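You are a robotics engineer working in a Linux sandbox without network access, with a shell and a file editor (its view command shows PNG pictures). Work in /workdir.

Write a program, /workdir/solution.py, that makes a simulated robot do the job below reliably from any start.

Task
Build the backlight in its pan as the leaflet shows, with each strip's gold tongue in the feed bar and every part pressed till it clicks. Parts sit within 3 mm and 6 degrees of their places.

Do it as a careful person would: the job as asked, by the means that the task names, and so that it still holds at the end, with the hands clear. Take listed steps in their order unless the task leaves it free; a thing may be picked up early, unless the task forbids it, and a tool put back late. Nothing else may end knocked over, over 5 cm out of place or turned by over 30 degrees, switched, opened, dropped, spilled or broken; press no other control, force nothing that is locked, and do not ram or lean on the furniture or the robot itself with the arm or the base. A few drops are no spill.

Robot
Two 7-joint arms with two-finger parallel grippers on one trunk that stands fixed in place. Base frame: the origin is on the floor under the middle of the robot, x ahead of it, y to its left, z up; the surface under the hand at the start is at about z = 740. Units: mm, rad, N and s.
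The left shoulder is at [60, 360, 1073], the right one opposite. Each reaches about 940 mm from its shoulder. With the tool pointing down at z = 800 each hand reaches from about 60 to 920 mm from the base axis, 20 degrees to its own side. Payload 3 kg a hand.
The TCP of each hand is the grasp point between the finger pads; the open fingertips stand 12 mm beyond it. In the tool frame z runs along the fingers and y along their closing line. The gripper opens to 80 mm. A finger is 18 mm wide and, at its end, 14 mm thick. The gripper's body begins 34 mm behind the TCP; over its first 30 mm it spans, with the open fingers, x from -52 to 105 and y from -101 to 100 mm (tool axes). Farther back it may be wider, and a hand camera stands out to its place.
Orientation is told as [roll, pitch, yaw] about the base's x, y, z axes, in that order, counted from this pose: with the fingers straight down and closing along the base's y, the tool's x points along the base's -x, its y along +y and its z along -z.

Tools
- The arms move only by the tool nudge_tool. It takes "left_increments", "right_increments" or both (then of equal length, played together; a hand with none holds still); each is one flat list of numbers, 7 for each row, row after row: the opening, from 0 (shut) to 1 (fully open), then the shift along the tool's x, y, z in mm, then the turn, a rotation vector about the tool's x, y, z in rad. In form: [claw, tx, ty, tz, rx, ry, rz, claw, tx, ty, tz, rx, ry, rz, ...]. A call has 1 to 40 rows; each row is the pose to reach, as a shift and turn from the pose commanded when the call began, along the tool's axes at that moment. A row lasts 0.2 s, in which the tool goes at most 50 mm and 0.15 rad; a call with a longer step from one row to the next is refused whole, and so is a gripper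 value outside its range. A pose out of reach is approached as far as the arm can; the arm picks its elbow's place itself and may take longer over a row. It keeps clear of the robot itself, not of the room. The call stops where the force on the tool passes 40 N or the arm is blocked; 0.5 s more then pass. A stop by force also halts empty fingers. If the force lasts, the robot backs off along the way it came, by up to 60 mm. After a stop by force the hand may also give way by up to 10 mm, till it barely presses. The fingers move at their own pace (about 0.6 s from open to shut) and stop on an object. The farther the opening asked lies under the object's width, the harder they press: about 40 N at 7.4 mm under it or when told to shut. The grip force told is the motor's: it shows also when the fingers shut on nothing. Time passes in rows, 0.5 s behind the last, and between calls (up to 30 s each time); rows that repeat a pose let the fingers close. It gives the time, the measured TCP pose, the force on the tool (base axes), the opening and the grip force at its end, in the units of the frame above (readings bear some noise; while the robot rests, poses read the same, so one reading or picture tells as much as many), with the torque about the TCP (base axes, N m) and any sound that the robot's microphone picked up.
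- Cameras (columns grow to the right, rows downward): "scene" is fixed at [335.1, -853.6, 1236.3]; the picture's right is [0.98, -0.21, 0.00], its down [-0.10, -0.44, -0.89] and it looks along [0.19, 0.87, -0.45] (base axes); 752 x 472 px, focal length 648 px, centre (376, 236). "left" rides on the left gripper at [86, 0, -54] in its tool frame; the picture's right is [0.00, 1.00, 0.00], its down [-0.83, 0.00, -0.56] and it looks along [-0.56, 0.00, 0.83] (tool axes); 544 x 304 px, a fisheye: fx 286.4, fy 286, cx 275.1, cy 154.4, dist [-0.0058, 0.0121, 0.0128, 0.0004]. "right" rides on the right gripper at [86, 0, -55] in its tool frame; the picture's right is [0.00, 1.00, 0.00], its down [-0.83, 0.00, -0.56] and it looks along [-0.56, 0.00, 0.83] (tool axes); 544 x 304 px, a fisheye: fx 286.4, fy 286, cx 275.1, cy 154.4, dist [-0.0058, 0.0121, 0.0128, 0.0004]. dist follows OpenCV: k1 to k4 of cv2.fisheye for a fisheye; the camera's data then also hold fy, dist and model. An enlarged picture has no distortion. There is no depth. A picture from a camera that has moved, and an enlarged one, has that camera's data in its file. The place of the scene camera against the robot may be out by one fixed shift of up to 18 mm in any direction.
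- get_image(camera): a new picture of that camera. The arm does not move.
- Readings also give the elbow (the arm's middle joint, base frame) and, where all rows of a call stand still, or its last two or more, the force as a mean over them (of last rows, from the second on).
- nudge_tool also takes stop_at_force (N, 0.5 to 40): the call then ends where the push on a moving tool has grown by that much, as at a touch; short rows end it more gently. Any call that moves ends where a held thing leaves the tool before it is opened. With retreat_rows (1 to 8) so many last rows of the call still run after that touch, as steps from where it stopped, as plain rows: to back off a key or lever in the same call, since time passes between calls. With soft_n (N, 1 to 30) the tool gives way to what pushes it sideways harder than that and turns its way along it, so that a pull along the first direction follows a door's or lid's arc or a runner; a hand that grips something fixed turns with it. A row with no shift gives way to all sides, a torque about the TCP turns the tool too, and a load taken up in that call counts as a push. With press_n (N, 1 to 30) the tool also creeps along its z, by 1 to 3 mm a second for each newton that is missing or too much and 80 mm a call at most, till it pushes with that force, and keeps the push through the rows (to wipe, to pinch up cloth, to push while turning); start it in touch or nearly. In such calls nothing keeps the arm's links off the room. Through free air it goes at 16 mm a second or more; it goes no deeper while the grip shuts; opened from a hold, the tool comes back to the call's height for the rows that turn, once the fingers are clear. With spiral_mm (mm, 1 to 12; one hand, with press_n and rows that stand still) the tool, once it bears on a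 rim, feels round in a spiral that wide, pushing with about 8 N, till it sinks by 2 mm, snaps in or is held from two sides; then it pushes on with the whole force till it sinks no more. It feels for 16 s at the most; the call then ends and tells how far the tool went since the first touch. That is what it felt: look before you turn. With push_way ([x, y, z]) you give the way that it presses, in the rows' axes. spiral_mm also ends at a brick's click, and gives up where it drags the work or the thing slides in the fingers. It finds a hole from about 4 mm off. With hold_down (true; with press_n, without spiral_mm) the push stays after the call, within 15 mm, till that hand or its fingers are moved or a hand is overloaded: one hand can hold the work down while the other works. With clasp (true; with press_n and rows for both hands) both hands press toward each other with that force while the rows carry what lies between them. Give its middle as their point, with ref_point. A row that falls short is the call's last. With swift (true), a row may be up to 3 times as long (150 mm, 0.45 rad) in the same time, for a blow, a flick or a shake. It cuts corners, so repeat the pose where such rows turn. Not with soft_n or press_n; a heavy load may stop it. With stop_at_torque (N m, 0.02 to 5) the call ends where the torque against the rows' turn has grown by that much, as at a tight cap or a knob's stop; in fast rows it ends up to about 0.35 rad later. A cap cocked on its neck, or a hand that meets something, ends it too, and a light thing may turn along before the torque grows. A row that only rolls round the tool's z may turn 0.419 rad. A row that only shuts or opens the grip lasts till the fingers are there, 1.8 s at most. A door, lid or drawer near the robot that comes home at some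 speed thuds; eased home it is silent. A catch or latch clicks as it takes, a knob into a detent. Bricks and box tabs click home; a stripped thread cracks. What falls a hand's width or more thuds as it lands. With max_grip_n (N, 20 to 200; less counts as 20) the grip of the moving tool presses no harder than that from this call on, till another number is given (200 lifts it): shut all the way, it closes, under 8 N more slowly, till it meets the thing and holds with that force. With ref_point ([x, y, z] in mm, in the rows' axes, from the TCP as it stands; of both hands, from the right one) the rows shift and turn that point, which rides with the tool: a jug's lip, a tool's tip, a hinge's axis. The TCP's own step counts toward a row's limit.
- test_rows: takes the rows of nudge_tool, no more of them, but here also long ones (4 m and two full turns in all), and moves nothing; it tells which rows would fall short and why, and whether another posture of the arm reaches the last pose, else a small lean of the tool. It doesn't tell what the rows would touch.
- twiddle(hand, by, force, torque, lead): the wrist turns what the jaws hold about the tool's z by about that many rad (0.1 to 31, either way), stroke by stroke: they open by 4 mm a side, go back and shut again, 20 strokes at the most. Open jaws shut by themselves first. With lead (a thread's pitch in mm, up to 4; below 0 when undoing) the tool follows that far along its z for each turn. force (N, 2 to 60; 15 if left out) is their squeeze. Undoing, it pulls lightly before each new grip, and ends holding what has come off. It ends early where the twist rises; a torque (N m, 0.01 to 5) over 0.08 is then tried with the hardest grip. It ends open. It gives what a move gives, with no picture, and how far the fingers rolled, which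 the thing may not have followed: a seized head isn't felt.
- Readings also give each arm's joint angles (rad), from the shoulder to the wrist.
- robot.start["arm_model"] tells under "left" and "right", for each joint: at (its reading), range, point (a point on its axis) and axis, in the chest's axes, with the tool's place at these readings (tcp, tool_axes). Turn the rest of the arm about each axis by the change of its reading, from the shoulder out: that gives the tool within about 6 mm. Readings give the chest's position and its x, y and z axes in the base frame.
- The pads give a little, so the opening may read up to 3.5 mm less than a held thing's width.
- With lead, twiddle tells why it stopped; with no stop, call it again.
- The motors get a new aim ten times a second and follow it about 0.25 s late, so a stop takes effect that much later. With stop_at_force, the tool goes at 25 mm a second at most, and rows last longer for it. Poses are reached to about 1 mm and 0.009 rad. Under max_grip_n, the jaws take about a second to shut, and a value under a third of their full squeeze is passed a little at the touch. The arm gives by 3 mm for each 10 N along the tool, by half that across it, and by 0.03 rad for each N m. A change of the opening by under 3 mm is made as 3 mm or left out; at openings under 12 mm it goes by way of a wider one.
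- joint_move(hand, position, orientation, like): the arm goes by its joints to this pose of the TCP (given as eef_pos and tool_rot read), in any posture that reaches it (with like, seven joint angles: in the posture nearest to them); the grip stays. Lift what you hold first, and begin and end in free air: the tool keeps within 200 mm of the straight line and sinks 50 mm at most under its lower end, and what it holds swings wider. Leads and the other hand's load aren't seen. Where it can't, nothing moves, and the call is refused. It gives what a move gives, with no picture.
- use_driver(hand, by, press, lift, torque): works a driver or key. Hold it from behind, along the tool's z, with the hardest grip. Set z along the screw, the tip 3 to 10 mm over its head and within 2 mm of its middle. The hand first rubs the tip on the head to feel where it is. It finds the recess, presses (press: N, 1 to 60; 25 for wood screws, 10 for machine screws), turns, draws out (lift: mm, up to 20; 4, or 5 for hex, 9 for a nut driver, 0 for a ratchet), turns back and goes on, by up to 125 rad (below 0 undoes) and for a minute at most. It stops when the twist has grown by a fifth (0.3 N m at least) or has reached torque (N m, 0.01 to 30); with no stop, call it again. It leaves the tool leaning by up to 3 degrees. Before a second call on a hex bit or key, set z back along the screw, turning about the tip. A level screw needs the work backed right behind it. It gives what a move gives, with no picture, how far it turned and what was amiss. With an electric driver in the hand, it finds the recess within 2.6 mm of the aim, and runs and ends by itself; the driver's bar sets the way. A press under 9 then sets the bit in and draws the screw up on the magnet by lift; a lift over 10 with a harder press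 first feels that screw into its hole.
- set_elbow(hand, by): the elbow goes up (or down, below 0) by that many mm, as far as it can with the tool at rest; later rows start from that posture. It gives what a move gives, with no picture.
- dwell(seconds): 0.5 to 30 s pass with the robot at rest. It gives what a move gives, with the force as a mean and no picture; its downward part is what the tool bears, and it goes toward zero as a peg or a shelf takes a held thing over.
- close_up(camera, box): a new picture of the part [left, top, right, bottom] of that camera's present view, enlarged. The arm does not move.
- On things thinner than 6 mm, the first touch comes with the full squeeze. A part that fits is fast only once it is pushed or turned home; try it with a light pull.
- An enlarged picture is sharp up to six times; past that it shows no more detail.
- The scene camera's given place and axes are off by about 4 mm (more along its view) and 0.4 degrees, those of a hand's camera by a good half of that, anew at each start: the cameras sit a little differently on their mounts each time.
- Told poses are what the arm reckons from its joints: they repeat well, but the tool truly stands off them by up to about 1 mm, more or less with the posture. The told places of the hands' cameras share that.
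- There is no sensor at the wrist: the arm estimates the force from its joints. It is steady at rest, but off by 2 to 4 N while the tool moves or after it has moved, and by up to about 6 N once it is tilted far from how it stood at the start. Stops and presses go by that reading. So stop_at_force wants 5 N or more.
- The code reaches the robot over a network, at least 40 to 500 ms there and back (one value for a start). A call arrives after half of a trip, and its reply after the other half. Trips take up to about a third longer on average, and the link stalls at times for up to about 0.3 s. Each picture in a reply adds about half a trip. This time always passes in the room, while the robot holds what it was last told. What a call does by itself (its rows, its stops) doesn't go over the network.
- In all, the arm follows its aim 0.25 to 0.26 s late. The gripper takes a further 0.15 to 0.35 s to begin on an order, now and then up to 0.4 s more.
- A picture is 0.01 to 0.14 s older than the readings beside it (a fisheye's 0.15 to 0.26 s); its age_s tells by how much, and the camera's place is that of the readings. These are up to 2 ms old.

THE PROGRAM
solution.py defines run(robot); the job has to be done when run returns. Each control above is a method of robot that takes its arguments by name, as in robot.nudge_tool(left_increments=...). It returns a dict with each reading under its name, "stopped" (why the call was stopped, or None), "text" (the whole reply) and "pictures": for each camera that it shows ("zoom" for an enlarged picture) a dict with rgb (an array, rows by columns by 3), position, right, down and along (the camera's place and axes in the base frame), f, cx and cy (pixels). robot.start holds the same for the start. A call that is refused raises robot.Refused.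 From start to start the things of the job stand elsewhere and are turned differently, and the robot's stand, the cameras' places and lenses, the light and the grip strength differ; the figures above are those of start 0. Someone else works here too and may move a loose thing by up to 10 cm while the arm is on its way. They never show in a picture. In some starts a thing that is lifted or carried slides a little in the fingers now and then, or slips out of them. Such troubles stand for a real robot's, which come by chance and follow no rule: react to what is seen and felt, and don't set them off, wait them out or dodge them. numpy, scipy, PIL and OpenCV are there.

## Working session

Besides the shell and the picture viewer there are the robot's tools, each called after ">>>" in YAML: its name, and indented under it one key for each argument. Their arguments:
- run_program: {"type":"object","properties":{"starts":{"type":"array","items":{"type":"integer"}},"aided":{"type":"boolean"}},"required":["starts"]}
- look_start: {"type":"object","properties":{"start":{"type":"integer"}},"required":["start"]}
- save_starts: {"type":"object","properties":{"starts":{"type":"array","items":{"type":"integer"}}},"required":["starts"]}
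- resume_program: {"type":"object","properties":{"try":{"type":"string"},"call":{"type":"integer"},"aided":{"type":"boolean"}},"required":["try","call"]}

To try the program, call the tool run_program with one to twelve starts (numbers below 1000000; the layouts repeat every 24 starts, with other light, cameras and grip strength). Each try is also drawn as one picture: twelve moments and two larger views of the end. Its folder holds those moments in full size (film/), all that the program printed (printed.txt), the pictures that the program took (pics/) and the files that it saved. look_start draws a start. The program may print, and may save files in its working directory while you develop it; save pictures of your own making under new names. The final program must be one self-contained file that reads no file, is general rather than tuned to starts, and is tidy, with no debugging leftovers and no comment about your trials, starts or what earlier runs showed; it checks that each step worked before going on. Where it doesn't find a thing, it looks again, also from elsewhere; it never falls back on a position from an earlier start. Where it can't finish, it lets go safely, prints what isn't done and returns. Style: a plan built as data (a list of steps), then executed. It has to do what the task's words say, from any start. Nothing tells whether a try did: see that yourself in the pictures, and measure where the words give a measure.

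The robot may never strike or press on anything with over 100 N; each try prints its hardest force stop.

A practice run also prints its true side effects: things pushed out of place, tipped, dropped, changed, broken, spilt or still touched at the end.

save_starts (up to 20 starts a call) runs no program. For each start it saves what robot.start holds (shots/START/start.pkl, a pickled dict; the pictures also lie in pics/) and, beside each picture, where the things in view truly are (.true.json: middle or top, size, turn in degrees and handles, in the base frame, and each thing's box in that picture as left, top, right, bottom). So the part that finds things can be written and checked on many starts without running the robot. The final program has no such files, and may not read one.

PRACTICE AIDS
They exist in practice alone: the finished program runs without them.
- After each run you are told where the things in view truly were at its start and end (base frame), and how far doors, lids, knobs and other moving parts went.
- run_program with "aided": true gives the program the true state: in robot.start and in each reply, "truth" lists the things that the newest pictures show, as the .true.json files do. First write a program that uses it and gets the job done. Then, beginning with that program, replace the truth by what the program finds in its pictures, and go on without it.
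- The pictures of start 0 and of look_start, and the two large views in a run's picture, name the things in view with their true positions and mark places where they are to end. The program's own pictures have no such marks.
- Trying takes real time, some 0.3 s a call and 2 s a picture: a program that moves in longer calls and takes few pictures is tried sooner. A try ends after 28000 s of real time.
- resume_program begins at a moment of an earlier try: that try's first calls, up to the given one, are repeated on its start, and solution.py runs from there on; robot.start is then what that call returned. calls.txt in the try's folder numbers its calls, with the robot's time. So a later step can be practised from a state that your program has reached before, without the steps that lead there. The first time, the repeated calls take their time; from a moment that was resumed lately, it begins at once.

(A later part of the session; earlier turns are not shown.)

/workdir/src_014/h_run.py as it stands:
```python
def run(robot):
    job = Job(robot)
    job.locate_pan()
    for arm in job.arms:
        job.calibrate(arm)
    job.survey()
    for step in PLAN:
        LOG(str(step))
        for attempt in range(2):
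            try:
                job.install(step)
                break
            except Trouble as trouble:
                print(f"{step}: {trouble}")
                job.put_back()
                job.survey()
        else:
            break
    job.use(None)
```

```bash
cd /workdir && cat src/a_geom.py src/b_models.py
```

```text
"""Builds the backlight in its pan: feed bar, four light strips, five support pins, two end rails.

Each hand first calibrates its camera on its own finger pads and on the pan. Then, for each step
of the plan, a part is found, gripped, measured in the fingers, set on its seat and pressed till
its click is heard. Poses are 4 x 4 matrices; units are mm, rad and N.
"""
import copy
import functools
import itertools
from dataclasses import dataclass, replace

import cv2
import numpy as np
from numpy.linalg import inv, norm
from scipy import ndimage
from scipy.linalg import block_diag
from scipy.spatial import cKDTree
from scipy.spatial.transform import Rotation

PI = np.pi


# ---------------------------------------------------------------- geometry

def frame(xyz=(0, 0, 0), yaw=0.0, pitch=0.0, roll=0.0):
    pose = np.eye(4)
    pose[:3, :3] = Rotation.from_euler("xyz", [roll, pitch, yaw]).as_matrix()
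    pose[:3, 3] = xyz
    return pose


def twist(six):
    """The pose made of a shift and a rotation vector."""
    pose = np.eye(4)
    pose[:3, :3] = cv2.Rodrigues(np.array(six[3:], float))[0]
    pose[:3, 3] = six[:3]
    return pose


def turn_of(pose):
    return Rotation.from_matrix(pose[:3, :3]).as_rotvec()


def angles(pose):
    """Yaw, pitch and roll of a pose."""
    return np.array([np.arctan2(pose[1, 0], pose[0, 0]), -np.arcsin(np.clip(pose[2, 0], -1, 1)),
                     np.arctan2(pose[2, 1], pose[2, 2])])


def apply(pose, points):
    return np.asarray(points, float) @ pose[:3, :3].T + pose[:3, 3]


def shifted(pose, by):
    pose = pose.copy()
    pose[:3, 3] += by
    return pose


def raised(pose, by):
    return shifted(pose, (0, 0, by))


def wrap(angle):
    return (angle + PI) % (2 * PI) - PI


def box(xs, ys, zs):
    """The corners of a box."""
    return np.array(list(itertools.product(xs, ys, zs)), float)


def lathe(profile, x=0.0, y=0.0):
    """Points of an upright round solid with the given (radius, height) profile."""
    turn = np.arange(24) * PI / 12
    return np.vstack([np.c_[x + r * np.cos(turn), y + r * np.sin(turn), np.full(24, z)] for r, z in profile])


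def block(xs, ys, zs, step=2.5):
    """Points that fill a box."""
    return box(*(np.linspace(a, b, int(np.ceil((b - a) / step)) + 1) for a, b in (xs, ys, zs)))


# ---------------------------------------------------------------- what things look like

def brighter(fall):
    return fall.mean(-1)


def darker(fall):
    return -fall.mean(-1)


def redder(fall):
    return fall[..., 0]


def yellower(fall):
    return fall[..., :2].mean(-1) - fall[..., 2]


def greener(fall):
    return fall[..., 1] - fall[..., 0]


def blacker(fall):
    return np.maximum(-1.5 * greener(fall), 0.5 * darker(fall))


def unlike(fall):
    return norm(fall, axis=-1) / np.sqrt(3)


@dataclass(eq=False)
class Patch:
    """Convex solids with one outline; `cue` rates a change of colour from its outside to its inside."""
    solids: list
    cue: callable
    spacing: float = 1.0
    only: callable = None
    on_hand: bool = False


# The hand's frame: origin at the TCP, z up along the fingers, y their closing line, the camera at -x.
FINGERTIP = 12.2
CAMERA_AT = np.array([-86.0, 0.0, 54.0])
PAD = [-8.8, 9.5, -9.6, 5.0]


def gripper_boxes(opening):
    """Boxes round the fingertips, fingers, body, rear box, camera, its bracket and the wrist."""
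    gap = opening / 2
    return [((-9, 9), (gap, gap + 15), (-FINGERTIP, 7)), ((-9, 9), (-gap - 15, -gap), (-FINGERTIP, 7)),
            ((-11, 11), (gap, gap + 27), (7, 40)), ((-11, 11), (-gap - 27, -gap), (7, 40)),
            ((-22, 22), (-102, 102), (34, 60)), ((-32, 32), (-104, 104), (60, 130)),
            ((30, 53), (-28, 28), (56, 115)), ((-112, -70), (-15, 15), (44, 90)),
            ((-85, -30), (-8, 8), (66, 115)), ((-55, 55), (-90, 90), (115, 280))]


def pad_shape(opening):
    """The outer and lower edges of the black pads, on the side that faces the camera."""
    gap = opening / 2
    faces = [box([PAD[0]], (side * gap, side * (gap + PAD[1])), (PAD[2], PAD[3])) for side in (1, -1)]
    return [Patch(faces, darker, 0.15, lambda p: (abs(p[:, 1]) > gap + 1) & (p[:, 2] < PAD[3] - 1), True)]


# The pan's frame: origin in the middle of its underside, y along its length toward the feed bar.
SOCKETS = np.array([(48, 75, 12), (48, -85, 12), (0, -5, 12), (-48, 75, 12), (-48, -85, 12)], float)
RIBS = (72, 24, -24, -72)


def socket_shape(sockets):
    return [Patch([lathe([(7.2, z)], x, y) for x, y, z in sockets], brighter),
            Patch([lathe([(3.95, z)], x, y) for x, y, z in sockets], darker, 0.6)]


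RIM_SHAPE = [Patch([box((-97.8, 97.8), (s * 150.2, s * 152.8), [25.8]) for s in (1, -1)]
                   + [box((s * 95.2, s * 97.8), (-152.8, 152.8), [25.8]) for s in (1, -1)], brighter, 6)]


def rib_shape(ribs):
    return [Patch([box((x - 4.65, x + 4.65), (-130.7, 99.7), [11.3]) for x in ribs], brighter, 6)]


# The fixture in the pan's frame: a green mat with guides for the pan, rests for the parts, and the leaflet.
MAT_X, MAT_Y, MAT_THICKNESS = (-203, 151), (-310, 310), 12
TABLE_EDGE = -223
MAT_HEIGHT = 740 + MAT_THICKNESS
FIXTURE_TOPS = np.vstack(
    [block((-98, 98), (y, y + 2.5), (26, 26), 4) for y in (-152.8, 150.3)]
    + [block((x, x + 2.5), (-153, 153), (26, 26), 4) for x in (-97.8, 95.3)]
    + [block((x - 4.7, x + 4.7), (-131, 100), (11.3, 11.3), 10) for x in RIBS]
    + [[(x, 68, 18.5), (x, -102, 18.5)] for x in RIBS]
    + [lathe([(7.2, z)], x, y)[::2] for x, y, z in SOCKETS]
    + [block((x - 4, x + 4), ys, (12, 12), 8) for x in (72, -58) for ys in ((178, 300), (-210, -178))]
    + [block((-184, -148), (y - 4, y + 4), (12, 12), 8) for y in (75, 185)]
    + [block((-30, 30), (y, y), (8, 8), 8) for y in (163, -163)] + [block((-108, -108), (-60, 60), (8, 8), 8)]
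    + [block((x, x), (-450, 450), (z, z), 6) for x, z in ((MAT_X[0], 0), (TABLE_EDGE, -MAT_THICKNESS))]
    + [apply(frame((MAT_X[1], 0, 0), pitch=-0.944), block((0, 330), (-210, 210), (0, 0), 15))])


def in_pan(places):
    return (abs(places[..., :2]) < (98, 153)).all(-1)


def ground(places):
    """The height of the pan's floor, the mat, the table or the room's floor under places."""
    x, y = places[..., 0], places[..., 1]
    return np.select([in_pan(places), (x > MAT_X[0]) & (abs(y) < MAT_Y[1]), x > TABLE_EDGE],
                     [3, 0, -MAT_THICKNESS], -MAT_HEIGHT)


def within(u, v, us, vs):
    return (u >= us[0]) & (u <= us[1]) & (v >= vs[0]) & (v <= vs[1])


def paleness(rgb):
    return np.log(rgb.min(-1) + 15)


def greyness(rgb):
    """0 for the green of the mat, 1 for what has no green tint."""
    return np.clip(1 - (rgb[..., 1] - rgb[..., 0]) / (rgb[..., 1] + rgb[..., 0] + 10) / 0.16, 0, 1)


def blackness(rgb):
    return greyness(rgb) * np.clip((150 - rgb.max(-1)) / 40, 0, 1)


def gaudiness(rgb):
    """How far a colour is from grey and from the green of the mat."""
    return (np.maximum(rgb[..., 0], rgb[..., 2]) - rgb[..., 1] + np.ptp(rgb, axis=-1)) / (rgb.max(-1) + 30)


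@dataclass(eq=False)
class Kind:
    """A kind of part. Its frame has the origin under its middle, x along it and z up."""
    name: str
    solids: list
    shape: list
    width: float
    grips: list
    press_at: tuple
    let_go_between: tuple  # heights above the seat between which its pegs, socket or wall guide it
    turns: tuple = (0, PI)
    feature: callable = paleness
    pattern: callable = None

    def bulk(self):
        return np.vstack([block(*zip(solid.min(0), solid.max(0)), 6) if len(solid) == 8 else solid[::2]
                          for solid in self.solids])


def grips(offsets, heights, yaws=(0, PI)):
    return [frame(yaw=yaw) @ frame((x, 0, z)) for x, z, yaw in itertools.product(offsets, heights, yaws)]


CLIPS, BAR_HOLES = (-72, -24, 24, 72), (-48, 48)
BAR_PLATE = box((-88, 88), (-9, 9), (0, 1.6))
BAR_CLIPS = [box((x + a, x + b), (-8.1, 8.1), (1.6, top)) for x in CLIPS
             for a, b, top in ((-9.5, 9.5, 2.6), (-9.5, -7.4, 9.4), (7.4, 9.5, 9.4))]
BAR = Kind(
    "feed bar", [BAR_PLATE, *BAR_CLIPS],
    [Patch(BAR_CLIPS, brighter, 2), Patch([lathe([(2.55, 1.4)], x) for x in BAR_HOLES], unlike, 0.7)],
    width=18, grips=grips((0, 24, -24, 48, -48), (7.2, 10.2, 11.7)), press_at=(0, 0, 1.6), let_go_between=(4.2, 5.9),
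    pattern=lambda u, v: within(u, v, (-96, 96), (-11, 11)) * np.where((abs(u % 48 - 24) < 10) & (abs(v) < 9), 1, -1))

LEDS, STRIP_HOLES = (95, 40.5, -14, -68.5, -123), (70, -100)
STRIP_PLATE, TONGUE = box((-134, 116), (-8, 8), (0, 1.6)), box((115, 134), (-6, 6), (0, 1.6))
STRIP = Kind(
    "light strip", [STRIP_PLATE, TONGUE, *(lathe([(7.5, 1.6), (7.5, 5), (5, 7.6)], x) for x in LEDS)],
    [Patch([STRIP_PLATE], brighter, 6), Patch([lathe([(2.45, 0.9)], x) for x in STRIP_HOLES], darker, 0.7),
     Patch([lathe([(2.2, 7.6)], x) for x in LEDS], yellower, 0.7),
     Patch([STRIP_PLATE, TONGUE], redder, 1.5, lambda p: (p[:, 0] > 115.9) | (p[:, 0] < -133.9))],
    width=16, grips=grips(np.arange(-81, 82, 13.5), (5.2, 9.2, 11.7)), press_at=(14, 0, 1.6),
    let_go_between=(2.8, 5.2), turns=(0,),
    pattern=lambda u, v: 2 * within(u, v, (-134, 116), (-8, 8)) - 1 * within(u, v, (-146, 128), (-14, 14)))

RAIL_BODY = box((-94.5, 94.5), (-6.85, 6.85), (0, 12))
RAIL = Kind(
    "end rail", [RAIL_BODY],
    [Patch([RAIL_BODY], blacker, 3, lambda p: abs(p[:, 0]) < 94),
     Patch([RAIL_BODY], blacker, 0.7, lambda p: abs(p[:, 0]) > 94)],
    width=13.7, grips=grips((-20, -45, -70), (14, 19)), press_at=(0, 0, 12), let_go_between=(-3, 4.5),
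    feature=blackness,
    pattern=lambda u, v: 2 * within(u, v, (-95, 95), (-8, 8)) - 1 * within(u, v, (-110, 110), (-15, 15)))

ROUND = tuple(np.arange(24) * PI / 12)
PIN_SOLIDS = [lathe([(1.3, 0), (2.5, 2), (2.5, 7)]), lathe([(6.5, 7), (6.5, 16.5), (3, 18.5)]),
              lathe([(3, 18.5), (1.3, 22)])]
PIN_MIDDLE = frame((0, 0, 11.7))
PIN_RESTS = ((PI / 2, 6.5), (2.34, 8.2))  # tilt and height of the middle of a pin on its side or on its cone
PIN = Kind("support pin", PIN_SOLIDS, [Patch(PIN_SOLIDS, brighter, 0.6)], width=13,
           grips=grips([0], (19, 21.2), ROUND), press_at=(0, 0, 22), let_go_between=(0, 5.3), turns=ROUND)

HOLDER_TOP = 9
HOLDER_BODY = lathe([(7, 0), (7, HOLDER_TOP)])
HOLDER_SHAPE = [Patch([HOLDER_BODY], lambda fall: -greener(fall)), Patch([lathe([(3.9, HOLDER_TOP)])], darker, 0.6)]


@dataclass(eq=False)
class Part:
    kind: Kind
    pose: np.ndarray

    @property
    def bulk(self):
        return apply(self.pose, self.kind.bulk)
```

```bash
cd /workdir && cat src/e_arm.py src/f_bench.py
```

```text
# ---------------------------------------------------------------- one arm

class Trouble(Exception):
    """Something went wrong that another attempt may mend."""


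class Arm:
    """Moves one hand and takes its pictures. `pose` is where it is, `aim` where it is told to be."""

    def __init__(self, robot, side):
        self.robot, self.side, self.sign = robot, side, 1 if side == "left" else -1
        self.shoulder = np.add(robot.start["chest position"], robot.start["arm_model"][side]["point"][0])
        self.parking = frame((340, 480 * self.sign, 1050))
        self.clicks = 0
        self.read(robot.start)
        self.aim, self.opening = self.pose, 80
        self.lens = robot.start["pictures"][side]
        camera = np.eye(4)
        camera[:3] = np.column_stack([self.lens[key] for key in ("right", "down", "along", "position")])
        self.mount, self.gain = inv(self.pose) @ camera, np.ones(3)

    def read(self, reply):
        self.pose = frame(reply[self.side + "_eef_pos"], *reply[self.side + "_tool_rot"][::-1])
        self.width = reply[self.side + "_gripper_width"]
        self.clicks += any(sound in str(reply.get("heard")) for sound in ("snap", "click"))

    def easy_yaw(self, pose):
        """The yaw that has the wrist in the middle of its range."""
        x, y, _ = pose[:3, 3] - self.shoulder
        return np.arctan2(y, x) - self.sign * PI / 4

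    def strain(self, pose):
        """A cost that grows as the arm nears full stretch, full fold, the other arm or the end of its wrist's range."""
        wrist = apply(pose, (0, 0, 200))
        stretch, across = (norm((wrist - self.shoulder * (1, side, 1))[:2]) for side in (1, -1))
        roll = abs(wrap(angles(pose)[0] - self.easy_yaw(pose)))
        return (max(stretch - 700, 290 - min(stretch, across), 0) / 45) ** 2 + (max(roll - 2.2, 0) / 0.25) ** 2

    def way(self, goals, stride=45, turn=0.13, start=None):
        """Poses along straight lines through the goals; the wrist turns within its range."""
        def coordinates(pose):
            yaw, pitch, roll = angles(pose)
            return np.r_[pose[:3, 3], self.easy_yaw(pose) + wrap(yaw - self.easy_yaw(pose)), pitch, roll]

        poses = []
        ends = [coordinates(pose) for pose in (self.aim if start is None else start, *goals)]
        for a, b in zip(ends, ends[1:]):
            count = int(max(norm((b - a)[:3]) / stride, norm((b - a)[3:]) / turn)) + 1
            poses += [frame(c[:3], *c[3:]) for c in np.linspace(a, b, count + 1)[1:]]
        return poses

    def rows(self, poses):
        numbers = []
        for pose in poses:
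            change = inv(self.aim) @ pose
            numbers += [self.opening / 80, *(change[:3, 3] * (-1, 1, -1)), *(turn_of(change) * (-1, 1, -1))]
        return {self.side + "_increments": [float(number) for number in numbers]}

    def reaches(self, goals):
        return "every row is in reach" in self.robot.test_rows(**self.rows(self.way(goals, 400, 1.0)))["text"]

    def move(self, *goals, stride=45, rest=0, opening=None):
        self.opening = self.opening if opening is None else opening
        poses, detours = self.way(goals, stride) + [goals[-1]] * rest, 0
        while poses:
            call, poses = poses[:22], poses[22:]
            reply = self.robot.nudge_tool(**self.rows(call))
            self.read(reply)
            off = inv(call[-1]) @ self.pose
            astray = reply["stopped"] or norm(off[:3, 3]) > 6 or norm(turn_of(off)) > 0.05
            self.aim = self.pose if astray else call[-1]
            if reply["stopped"]:
                raise Trouble(f"the {self.side} arm was {reply['stopped']}")
            if astray and poses:
                detours += 1
                if detours > 2:
                    raise Trouble(f"the {self.side} arm does not get to its goal")
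                poses = self.way(poses, stride)

    def set_fingers(self, opening):
        self.move(self.aim, rest=3, opening=opening)

    def settle(self, goal, tolerance=0.35):
        """Corrects the aim till the hand really stands at the goal."""
        for _ in range(4):
            error = inv(self.pose) @ goal
            if norm(error[:3, 3] * (1, 1, 0.5)) < tolerance and norm(turn_of(error) * (0.3, 0.5, 1)) < tolerance / 70:
                return
            self.move(self.aim @ error, stride=8, rest=2)
        if norm((self.pose - goal)[:3, 3]) > 2.5:
            raise Trouble(f"the {self.side} arm does not get to its goal")

    def feel_down(self, depth, force, stride=2.0):
        """Goes down till the push grows by `force`; tells whether it did within `depth`."""
        reply = self.robot.nudge_tool(**self.rows(self.way([raised(self.aim, -depth)], stride)), stop_at_force=force)
        self.read(reply)
        self.aim = raised(self.aim, self.pose[2, 3] - self.aim[2, 3] if reply["stopped"] else -depth)
        return bool(reply["stopped"])

    def look(self, at=None, radius=25):
        """A wide view, or one of what lies within `radius` of a point."""
        height, width = self.lens["rgb"].shape[:2]
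        centre, half = np.array([self.lens["cx"], height / 2]), 185
        if at is not None:
            ray = apply(inv(self.pose @ self.mount), at)
            bearing = ray[:2] / norm(ray[:2]) * np.arctan2(norm(ray[:2]), ray[2])
            centre = np.clip((self.lens["cx"], self.lens["cy"]) + self.lens["f"] * bearing, 0, (width, height))
            half = self.lens["f"] * np.arctan(radius / norm(ray))
        frame_box = np.clip([centre - half, centre + half], 0, (width, height)).round().astype(int).ravel().tolist()
        picture = self.robot.close_up(camera=self.side, box=frame_box)["pictures"]["zoom"]
        return View(picture, self.pose, self.mount, self.width, self.gain)


# ---------------------------------------------------------------- the workbench

# Places in the pan's frame and leans from which each camera looks its half of the mat over.
LOOKOUTS = ((-185, 220, 200, 0.3), (-185, 50, 200, 0.3), (-170, 140, 290, 0.3),
            (-80, 80, 300, 0.2), (-80, 240, 300, 0.2))
TOUCH = 30  # the cost of a pose in which the hand would touch something
PLAY = 8  # how much wider than a part the fingers are opened to take it
ATTEMPTS = 6


def eye(camera_place, yaw=0.0, lean=0.0):
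    """The pose of a hand whose camera is at the given place."""
    return frame(camera_place, yaw, lean) @ frame(-CAMERA_AT)


def clearance(pose, boxes, points, scale=1):
    """By how much boxes in a hand's frame could grow before they hold one of the points; negative if they do."""
    local = apply(inv(pose), points).T.copy()
    return min((np.maximum(sides[:, :1] - local, local - sides[:, 1:]) * scale).max(0).min(initial=99)
               for sides in np.array(boxes))


class Bench:
    """What is known of the things on the bench, and how the arms get about among them."""

    def __init__(self, robot, kinds):
        self.arms = [Arm(robot, "right"), Arm(robot, "left")]
        self.mishaps = (Trouble, robot.Refused)
        self.missing, self.uncalibrated = list(kinds), list(self.arms)
        self.active = self.pan = None
        self.loose, self.seated, self.holders, self.maybe_pins, self.clutter = [], [], [], [], np.zeros((0, 3))

    def parts(self, kind):
        return [part for part in self.loose if part.kind is kind]

    def over_pan(self, part):
        return in_pan(apply(inv(self.pan), part.bulk)).any()

    def obstacles(self, but=None):
        return np.vstack([apply(self.pan, FIXTURE_TOPS), self.clutter,
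                          *(apply(pose, HOLDER_BODY[24::2]) for pose in self.holders),
                          *(part.bulk for part in self.loose + self.seated if part is not but)])

    def crowding(self, pose, opening, obstacles):
        """A cost that grows as the fingers or the body of a hand come near to anything, and leaps at a touch."""
        boxes = gripper_boxes(opening)
        distances = norm(obstacles - pose[:3, 3], axis=1)
        corners = apply(inv(self.pan) @ pose, np.vstack([box(*sides) for sides in boxes]))
        heights = corners[:, 2] - ground(corners)
        fingers = clearance(pose, boxes[:4], obstacles[distances < 70], np.array([[1], [1], [5]]))
        body = min(clearance(pose, boxes[4:], obstacles[distances < 220]), heights[32:].min())
        return ((max(5 - fingers, 0) / 3) ** 2 + (max(16 - body, 0) / 5) ** 2 + max(-heights[:32].min(), 0)
                + TOUCH * (fingers < 0 or body < 5))

    def travel(self, arm, goal, opening=None, load=(), stride=45):
        """Goes up, across and down, as low as is safe for the hand and for the boxes of its load."""
        obstacles = self.obstacles()
        obstacles = obstacles[obstacles[:, 2] > self.pan[2, 3] + 20]
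        boxes = [*gripper_boxes(80), *load]
        for height in self.pan[2, 3] + np.arange(55, 220, 8):
            up, over = (raised(pose, max(height - pose[2, 3], 0)) for pose in (arm.aim, goal))
            if all(clearance(pose, boxes, obstacles) > 14 for pose in arm.way([over], 25, 0.15, up)):
                break
        if (opening or 0) > arm.opening and up[2, 3] > arm.aim[2, 3] + 10:
            arm.move(up)
        arm.move(up, over, goal, stride=stride, rest=2, opening=opening)

    def handiest(self, pose):
        """Takes the arm for which a pose is easiest into use."""
        self.use(min(self.arms, key=lambda arm: arm.strain(pose) + 0.7 * (arm is not self.active)))
        return self.active

    def use(self, arm):
        """Parks the arm that worked last, unless it is this one."""
        if self.active not in (None, arm):
            self.travel(self.active, self.active.parking)
        self.active = arm

    def view_from(self, arm, place, yaw=0.0, lean=0.0):
        self.use(arm)
        self.travel(arm, self.pan @ eye(place, yaw, lean), opening=80)
        return arm.look()

    def locate_pan(self):
        for arm in self.arms:
            arm.move(shifted(arm.aim, (min(400 - arm.aim[0, 3], 0), 0, 20)), arm.parking)
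        for arm, y in itertools.product(self.arms, (-40, 150, -200)):
            arm.move(frame((470, y, 1070), pitch=0.1), rest=2)
            view = arm.look()
            view.rgb *= finger_gain(view)
            self.pan = find_pan(view)
            if self.pan is not None:
                self.active = arm
                return
            arm.move(arm.parking)
        raise Trouble("the pan is not to be seen")

    def calibrate(self, arm):
        """Finds how the camera sits on the hand, its colour balance, and the pan's exact pose."""
        side = arm.sign
        views = [self.view_from(arm, *where) for where in (
            ((0, 130 * side, 170), -side * PI / 2), ((-60, 0, 210), 0, 0.3),
            ((-70, -110 * side, 170), side), ((-120, 0, 170),))]
        found = calibration(views, arm.mount, self.pan)
        if found is None:
            raise Trouble("the pan's sockets are not to be seen")
        arm.mount, self.pan = found
        colours, seen = views[1].chart(level(self.pan, (-90, 90), (-145, 145), 5, 4))
        arm.gain = arm.gain * 160 / np.median(colours[seen], 0)

    def get_bearings(self):
        if self.pan is None:
            self.locate_pan()
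        while self.uncalibrated:
            self.calibrate(self.uncalibrated[0])
            self.uncalibrated.pop(0)

    def survey(self, offset=0):
        """Looks the whole mat over, from lookouts shifted by `offset`, and lists what is loose on it."""
        views = []
        for arm in sorted(self.arms, key=lambda arm: arm is not self.active):
            views += [self.view_from(arm, (x + offset, y * arm.sign + offset, z), 0, lean) for x, y, z, lean in LOOKOUTS]
        self.holders = find_holders(self.pan, views)
        self.clutter = find_clutter(self.pan, views)
        for view, part in itertools.product(views, self.seated):
            view.hide(part.pose, part.kind.solids)
        self.loose = []
        for kind in (STRIP, BAR, RAIL):
            self.loose += find_long_parts(kind, self.missing.count(kind), self.pan, views, self.seated)
        pins, count = apart(find_pins(self.pan, views), self.loose + self.seated), self.missing.count(PIN)
        self.loose, self.maybe_pins = self.loose + pins[:count], pins[count:count + 8]
        LOG("survey", *[p.kind.name[-4:] + "(%.0f,%.0f,%.0f)" % tuple(apply(inv(self.pan), p.pose[:3, 3])) for p in self.loose], len(self.holders))
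```

```bash
cd /workdir && cat src/g_job.py src/h_run.py src/z_dev.py
```

```text
# ---------------------------------------------------------------- the steps

@dataclass(eq=False)
class Step:
    """One part and its seat in the pan's frame."""
    kind: Kind
    seat: np.ndarray

    def __str__(self):
        return f"{self.kind.name} at ({self.seat[0, 3]:.0f}, {self.seat[1, 3]:.0f}) of the pan"


PLAN = [Step(BAR, frame((0, 126, 7.9))),
        *(Step(STRIP, frame((x, -2, 11.5), PI / 2)) for x in RIBS),
        *(Step(PIN, frame(socket - (0, 0, 7.2))) for socket in SOCKETS),
        *(Step(RAIL, frame((0, y, 18))) for y in (151.5, -151.5))]


@dataclass(eq=False)
class Carry:
    """A part on its way: the hand's pose in the part's frame, and the pose that the part is to get."""
    arm: Arm
    part: Part
    grip: np.ndarray
    goal: np.ndarray

    @property
    def pick(self):
        return self.part.pose @ self.grip

    @property
    def put(self):
        return self.goal @ self.grip

    @property
    def load(self):
        """The box round the part in the hand's frame."""
        bulk = apply(inv(self.grip), self.part.kind.bulk)
        return np.c_[bulk.min(0), bulk.max(0)]


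def span(kind, grip):
    """How wide a part is between the fingers."""
    return np.ptp(apply(inv(grip), kind.bulk)[:, 1])


def grips_of(part):
    """The poses, in the part's frame, in which a hand can take it, with a cost for the less firm ones."""
    if part.kind is not PIN or is_upright(part.pose):
        pad = frame((0, 0, -8))
        return [(raised(grip @ pad @ frame(pitch=lean) @ inv(pad), 4 * abs(lean)),
                 abs(grip[0, 3]) / 40 + (grip - part.kind.grips[0])[2, 3] / 1.5)
                for grip in part.kind.grips for lean in (0, -0.3)]
    middle = part.pose @ PIN_MIDDLE
    heading = np.arctan2(middle[1, 2], middle[0, 2])
    room = middle[2, 3] - part.bulk[:, 2].min() - 1
    found = []
    for yaw, lean in [*itertools.product((0, PI), (-0.4, -0.25, 0.4, 0.6, 0.75)), *((yaw, 0) for yaw in ROUND)]:
        x = 4.5 * np.sin(2 * lean)
        z = (room - (9 - abs(x)) * abs(np.sin(lean))) / np.cos(lean) - FINGERTIP
        found.append((inv(part.pose) @ frame(middle[:3, 3], heading + yaw, lean) @ frame((-x, 0, -z)),
                      4 * abs(np.sin(yaw)) + 4 * abs(np.sin(2 * yaw))))
    return found


def seats_for(kind, seat, grip):
    """The poses in which a part fits a seat."""
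    if kind is PIN:
        return [seat @ frame(yaw=-angles(grip)[0])]
    return [seat @ frame(yaw=turn) for turn in kind.turns]


def holder_seats(holders, grip):
    """Poses of a pin with its stem in a holder; the tilted ones spare the hand some lean and right themselves."""
    yaw, lean, roll = angles(grip)
    tilts = [tilt for tilt in (0.1, 0.25, 0.4) if abs(lean) - tilt < 1 and abs(roll) < 0.05]
    return [holder @ frame((0, 0, HOLDER_TOP - 4.8 + 5.4 * tilt), turn, -np.sign(lean) * tilt) @ frame((0, 0, -2.2), -yaw)
            for holder in holders for turn in ROUND[::2] for tilt in tilts]


class Job(Bench):
    def __init__(self, robot, plan):
        super().__init__(robot, [step.kind for step in plan])
        self.carry = None
        self.tried = []

    def choose(self, parts, goals_for, limit=np.inf):
        """The easiest way to take one of the parts and bring it to one of the poses `goals_for(grip)`."""
        def effort(pose):
            yaw, lean, _ = angles(pose)
            return 0.2 * abs(yaw) + 3 * abs(lean) + np.array([arm.strain(pose) for arm in self.arms])

        options = []
        for part in parts:
            obstacles = self.obstacles(but=part)
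            for grip, cost in grips_of(part):
                pick, width = part.pose @ grip, span(part.kind, grip)
                cost += 8 * sum(norm((pick - other)[:3, 3]) < 10 and norm(turn_of(inv(pick) @ other)) < 0.2
                                for other in self.tried)
                cost += effort(pick) + self.crowding(pick, width + PLAY, obstacles)
                for goal in goals_for(grip) if min(cost) < limit else ():
                    put = raised(goal @ grip, max(part.kind.let_go_between[0], 1.5))
                    costs = cost + effort(put) + self.crowding(put, width, obstacles)
                    costs += 25 * (1 - goal[2, 2]) + norm((pick - put)[:3, 3]) / 500
                    options += [(total + 0.3 * (arm is not self.active), Carry(arm, part, grip, goal))
                                for total, arm in zip(costs, self.arms) if total < limit]
        options.sort(key=lambda option: option[0])
        for _ in range(30):
            if not options:
                break
            cost, carry = options.pop(0)
            self.use(carry.arm)
            LOG("  option", cost, carry.arm.side, carry.grip[[0, 2], 3], *[np.r_[(inv(self.pan) @ p)[:3, 3], angles(p)[:2]] for p in (carry.pick, carry.put)])
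            there = [raised(carry.pick, 50), carry.pick]
            if carry.arm.reaches(there + [raised(carry.put, 50), carry.put]):
                return carry
            if not carry.arm.reaches(there):
                options = [(c, other) for c, other in options if other.arm is not carry.arm or other.grip is not carry.grip]
        return None

    def inspect_pin(self, pin):
        """Looks at a pin from near; if there is none, the next likely place takes its turn."""
        place = (pin.pose @ PIN_MIDDLE)[:3, 3]
        poses = [eye(place + (-12, 0, 135), lean=0.3), eye(place + (-105, 0, 115))]
        arm = self.handiest(poses[0])
        views = []
        for pose in poses:
            self.travel(arm, pose, opening=60)
            views.append(arm.look(place, 35))
            for part in self.seated:
                views[-1].hide(part.pose, part.kind.solids)
        pin.pose = read_pin(self.pan, place, views)
        if pin.pose is None:
            self.loose.remove(pin)
            self.loose, self.maybe_pins = self.loose + self.maybe_pins[:1], self.maybe_pins[1:]
        return pin.pose is not None

    def pick_up(self, carry):
        """Checks by sight that the part is still there, feels down round it, grips it and lifts it."""
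        arm, part, kind = carry.arm, carry.part, carry.part.kind
        self.travel(arm, raised(carry.pick, 28), opening=span(kind, carry.grip) + PLAY)
        view = arm.look((part.pose @ PIN_MIDDLE)[:3, 3] if kind is PIN else None)
        spread = (2, 2, 0.3, 0, 0, 0) if kind is PIN else (3, 3, 1, 0.003, 0.005, 0.015)
        pose, share = fit(kind.shape, part.pose, [view], spread, (5, 3, 2, 1, 0.6), frame(part.pose[:3, 3]))
        LOG("  pre", six(inv(part.pose) @ pose), share)
        if share < 0.45:
            raise Trouble(f"the {kind.name} is no longer where it was seen")
        part.pose = pose
        self.tried.append(carry.pick)
        arm.settle(raised(carry.pick, 18), 0.6)
        if arm.feel_down(18, 7, 3):
            LOG("  met", arm.pose[2, 3] - carry.pick[2, 3])
            if clearance(arm.pose, [((-9, 9), (-20, 20), (0.8 - FINGERTIP, 40))], part.bulk) > 0:
                raise Trouble(f"the fingers met something on their way down to the {kind.name}")
            arm.move(raised(arm.aim, 0.7))
        carry.grip = inv(part.pose) @ arm.pose
        carry.grip = carry.grip @ frame((0, carry.load[1].mean(), 0))
        self.carry = carry
        arm.set_fingers(0)
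        LOG("  gripped", arm.width, six(inv(carry.pick) @ arm.pose))
        self.check_hold()
        arm.move(raised(arm.aim, 25), stride=12)

    def check_hold(self):
        carry = self.carry
        if not carry.part.kind.width - 4 < carry.arm.width < span(carry.part.kind, carry.grip) + 2:
            raise Trouble(f"the {carry.part.kind.name} is not rightly in the fingers")

    def measure_hold(self):
        """Sees how the part sits in the fingers, slid or not; gives the view with the part masked out."""
        self.check_hold()
        carry, arm, kind = self.carry, self.carry.arm, self.carry.part.kind
        pads, pose = arm.pose @ frame((0, 0, -8)), arm.pose @ inv(carry.grip)
        view = arm.look(pose[:3, 3] if kind is PIN else None, 28)
        shape = [replace(patch, cue=unlike) for patch in kind.shape] if kind is PIN else kind.shape
        spread = (1.5, 0.3, 1, 0.01, 0.06, 0) if kind is PIN else (4, 0.3, 2, 0.005, 0.04, 0.015)
        slides = [frame((x, 0, z), pitch=pitch * spread[4]) for x in (0, 5, -5) for pitch in (0, 2, -2, 5, -5) for z in (0, -3, -6)]
        found, share = best_fit((fit(shape, pads @ slide @ inv(pads) @ pose, [view], spread, (4, 3, 2, 1, 0.6), pads)
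                                 for slide in slides), 0.65 if kind is BAR else 0.8)
        LOG("  hold", six(inv(arm.pose) @ found @ carry.grip), share)
        if share < 0.4:
            raise Trouble(f"the {kind.name} is not rightly in the fingers")
        carry.grip = inv(found) @ arm.pose
        view.hide(found, kind.solids)
        return view

    def measure_pan(self, view):
        """Corrects the pan's pose by what a near view shows of it."""
        for part in self.seated:
            view.hide(part.pose, part.kind.solids)
        ribs = [x for x in RIBS if view.shows(view.project(apply(self.pan, block((x, x), (-130, 100), (11, 11))))).any()]
        shape = socket_shape(SOCKETS) + RIM_SHAPE + rib_shape(ribs)
        about = frame(view.hand_pose[:3, 3])
        pan, share = fit(shape, self.pan, [view], (1.5, 1.5, 0.4, 0, 0, 0.004), (2, 1.5, 1, 0.6), about)
        LOG("  pan", six(inv(about) @ pan @ inv(self.pan) @ about), share)
        return pan

    def bring(self, height):
        self.travel(self.carry.arm, raised(self.carry.put, height), load=[self.carry.load], stride=35)

    def set_down(self, measure_seat):
        """Brings the part over its seat, lines it up by sight, lowers it till it is in, and lets go."""
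        carry, arm = self.carry, self.carry.arm
        lowest, highest = carry.part.kind.let_go_between
        self.bring(15)
        for miss in ((0, 0), (0, 0), (0.8, 0), (-0.8, 0), (0, 1), (0, -1)):
            seat = measure_seat(self.measure_hold())
            goal = shifted(seat @ carry.grip, (*miss, 0))
            arm.settle(raised(goal, 10))
            LOG("  settled", six(inv(raised(goal, 10)) @ arm.pose))
            arm.feel_down(10 - lowest, 6)
            LOG("  down", six(inv(goal) @ arm.pose), arm.clicks)
            if arm.pose[2, 3] - goal[2, 3] < highest:
                carry.part.pose = seat
                self.let_go()
                return
            arm.move(raised(goal, 13), stride=8, rest=2)
        raise Trouble(f"the {carry.part.kind.name} does not go into its seat")

    def lay_down(self):
        """Brings the part to its goal, lowers it till it bears, and lets go."""
        self.bring(12)
        self.carry.arm.feel_down(12.5, 6)
        self.carry.part.pose = self.carry.goal
        self.let_go()

    def let_go(self):
        arm, kind = self.carry.arm, self.carry.part.kind
        self.carry = None
        arm.set_fingers(max(kind.width, arm.width + 1) + 3)
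        arm.move(raised(arm.aim, 24), stride=8)

    def put_back(self):
        """Returns what a hand still holds to where it came from."""
        carry = self.carry
        if carry is not None and carry.arm.width > 1:
            if norm((carry.arm.pose - carry.pick)[:3, 3]) < 3:
                self.let_go()
            else:
                carry.goal = carry.part.pose
                self.lay_down()
        self.carry = None

    def clicks(self):
        return sum(arm.clicks for arm in self.arms)

    def press_home(self, part, yaw, clicks):
        """Presses on a part with the shut fingertips, harder each time, till more than `clicks` have been heard."""
        over = frame(apply(part.pose, part.kind.press_at) + (0, 0, 8 + FINGERTIP), yaw)
        arm = self.handiest(over)
        self.travel(arm, raised(over, 12), opening=0)
        arm.move(over, stride=15, rest=1)
        for force in (24, 30, 35):
            arm.feel_down(22, force, 0.8)
            height = arm.pose[2, 3] - over[2, 3] + 8
            LOG("  press", force, height, arm.clicks)
            arm.move(over, stride=10)
            if self.clicks() > clicks and abs(height) < 3.5:
                return
        raise Trouble(f"the {part.kind.name} did not click home")

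    def stand_up(self, pin):
        """Brings a fallen pin upright into a holder or, where a hand cannot, lays it out in the open."""
        def seat_seen(view):
            holder = min(self.holders, key=lambda pose: norm((pose - carry.goal)[:3, 3]))
            return fit(HOLDER_SHAPE, holder, [view], (0.4, 1, 0.2, 0, 0, 0), (2, 1, 0.6))[0] @ inv(holder) @ carry.goal

        empty = [pose for pose in self.holders if all(norm((part.bulk - pose[:3, 3])[:, :2], axis=1).min() > 12
                                                      for part in self.loose if part is not pin)]
        carry = self.choose([pin], functools.partial(holder_seats, empty), TOUCH)
        if carry is not None:
            self.pick_up(carry)
            self.set_down(seat_seen)
            return
        obstacles = self.obstacles(but=pin)
        spots = [self.pan @ frame((x, y, 0), heading) for x in range(-175, -120, 15) for y in range(-280, 281, 15)
                 for heading in (0, PI / 2, -PI / 2)]
        spots.sort(key=lambda at: self.crowding(at @ frame((2, 0, 16), pitch=0.75), 40, obstacles)
                   + max(30 - norm(obstacles - at[:3, 3], axis=1).min(), 0) / 3 + norm((at - pin.pose)[:3, 3]) / 500)
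        carry = self.choose([pin], lambda grip: [at @ frame((0, 0, height), pitch=tilt) @ inv(PIN_MIDDLE)
                                                 for at in spots[:6] for tilt, height in PIN_RESTS])
        if carry is None:
            raise Trouble("no hand gets at the fallen pin")
        self.pick_up(carry)
        self.lay_down()

    def standing_pin(self):
        """A pin that stands, seen from near. Pins in the pan come first, other fallen ones last."""
        for _ in range(16):
            if not self.parts(PIN):
                break
            pin = max(self.parts(PIN), key=lambda pin: (self.over_pan(pin), is_upright(pin.pose)))
            due = self.over_pan(pin) or not is_upright(pin.pose) or len(self.parts(PIN)) == 1
            if self.inspect_pin(pin):
                if is_upright(pin.pose):
                    return [pin]
                if due:
                    self.stand_up(pin)
        return []

    def next_parts(self, kind):
        """The parts to choose from: what lies in the pan or on top of others has to go first."""
        if kind is PIN:
            return self.standing_pin()
        ranks = {part: part.bulk[:, 2].mean() + 12 * self.over_pan(part) for part in self.parts(kind)}
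        return [part for part, rank in ranks.items() if rank > max(ranks.values()) - 4]

    def install(self, step):
        parts = self.next_parts(step.kind)
        if not parts:
            raise Trouble(f"no {step.kind.name} is to be seen")
        carry = self.choose(parts, functools.partial(seats_for, step.kind, self.pan @ step.seat))
        if carry is None:
            raise Trouble(f"no hand gets the {step.kind.name} to its seat")
        self.pick_up(carry)
        clicks = self.clicks()
        self.set_down(lambda view: self.measure_pan(view) @ inv(self.pan) @ carry.goal)
        self.press_home(carry.part, angles(carry.put)[0], clicks)
        self.loose.remove(carry.part)
        self.seated.append(carry.part)
        self.missing.remove(step.kind)
        self.tried = []

    def achieve(self, step):
        """Tries a step till it is done; after a mishap the hand is emptied and the bench looked over anew."""
        for attempt in range(ATTEMPTS):
            try:
                self.put_back()
                self.get_bearings()
                if attempt or not self.loose:
                    self.survey(offset=(0, 0, 20, -20)[attempt % 4])
                self.install(step)
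                return True
            except self.mishaps as mishap:
                print(f"{step}: {mishap}")
        return False

    def retire(self):
        """Lets go and takes the hands clear."""
        for action in (self.put_back, self.put_back, *[functools.partial(self.use, None)] * 2):
            try:
                action()
            except self.mishaps as mishap:
                print(mishap)


def run(robot):
    job = Job(robot, PLAN)
    undone = list(itertools.dropwhile(job.achieve, PLAN))
    job.retire()
    print("Not done: " + "; ".join(map(str, undone)) if undone else "Every part has clicked home.")

# ---- development only
import pickle, time
np.set_printoptions(precision=2, suppress=True, linewidth=200)
_log = open('log.txt', 'w')
def LOG(*a): _print(f'[v{_n[0]} c{_c[0]}]', *[np.round(x, 2) if isinstance(x, (float, np.floating, np.ndarray, list)) else x for x in a], file=_log, flush=True)
def DEBUG(*a): pass
def six(E): return np.r_[E[:3, 3], turn_of(E) * 1e3]
_look = Arm.look; _n = [0]
def look(self, *a, **k):
    v = _look(self, *a, **k); _n[0] += 1
    pickle.dump(dict(png=cv2.imencode('.png', np.rint(v.rgb / self.gain).astype(np.uint8))[1], f=v.f, cx=v.centre[0] + .5, cy=v.centre[1] + .5, hand=v.hand_pose, mount=self.mount, opening=v.opening, gain=self.gain, side=self.side, pan=B[0].pan), open(f'v{_n[0]:03d}.pkl', 'wb'))
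    return v
Arm.look = look
B = []
_init = Bench.__init__
def init(self, *a): _init(self, *a); B.append(self)
Bench.__init__ = init
_print = print
def print(*a): _print(*a); LOG('PRINT', *a)
_c = [0]
class Counting:
    def __init__(s, r): s._r = r; s.start = r.start; s.Refused = r.Refused
    def __getattr__(s, k):
        def call(**kw):
            _c[0] += 1
            r = getattr(s._r, k)(**kw)
            if r.get('heard') and r['heard'] != 'snap' or r.get('stopped') and 'stop_at_force' not in kw: LOG('EVENT', k, r.get('heard'), r.get('stopped'))
            if k == 'test_rows' and 'every row' not in r['text']: LOG('   ', r['text'][:200])
            return r
        return call
_run = run
def run(robot):
    t = time.time(); _run(Counting(robot)); _print('seated', len(B[0].seated), 'real', round(time.time() - t), 'cpu', round(time.process_time()))
_install = Job.install
def install(self, step): LOG(str(step)); _install(self, step)
Job.install = install
```

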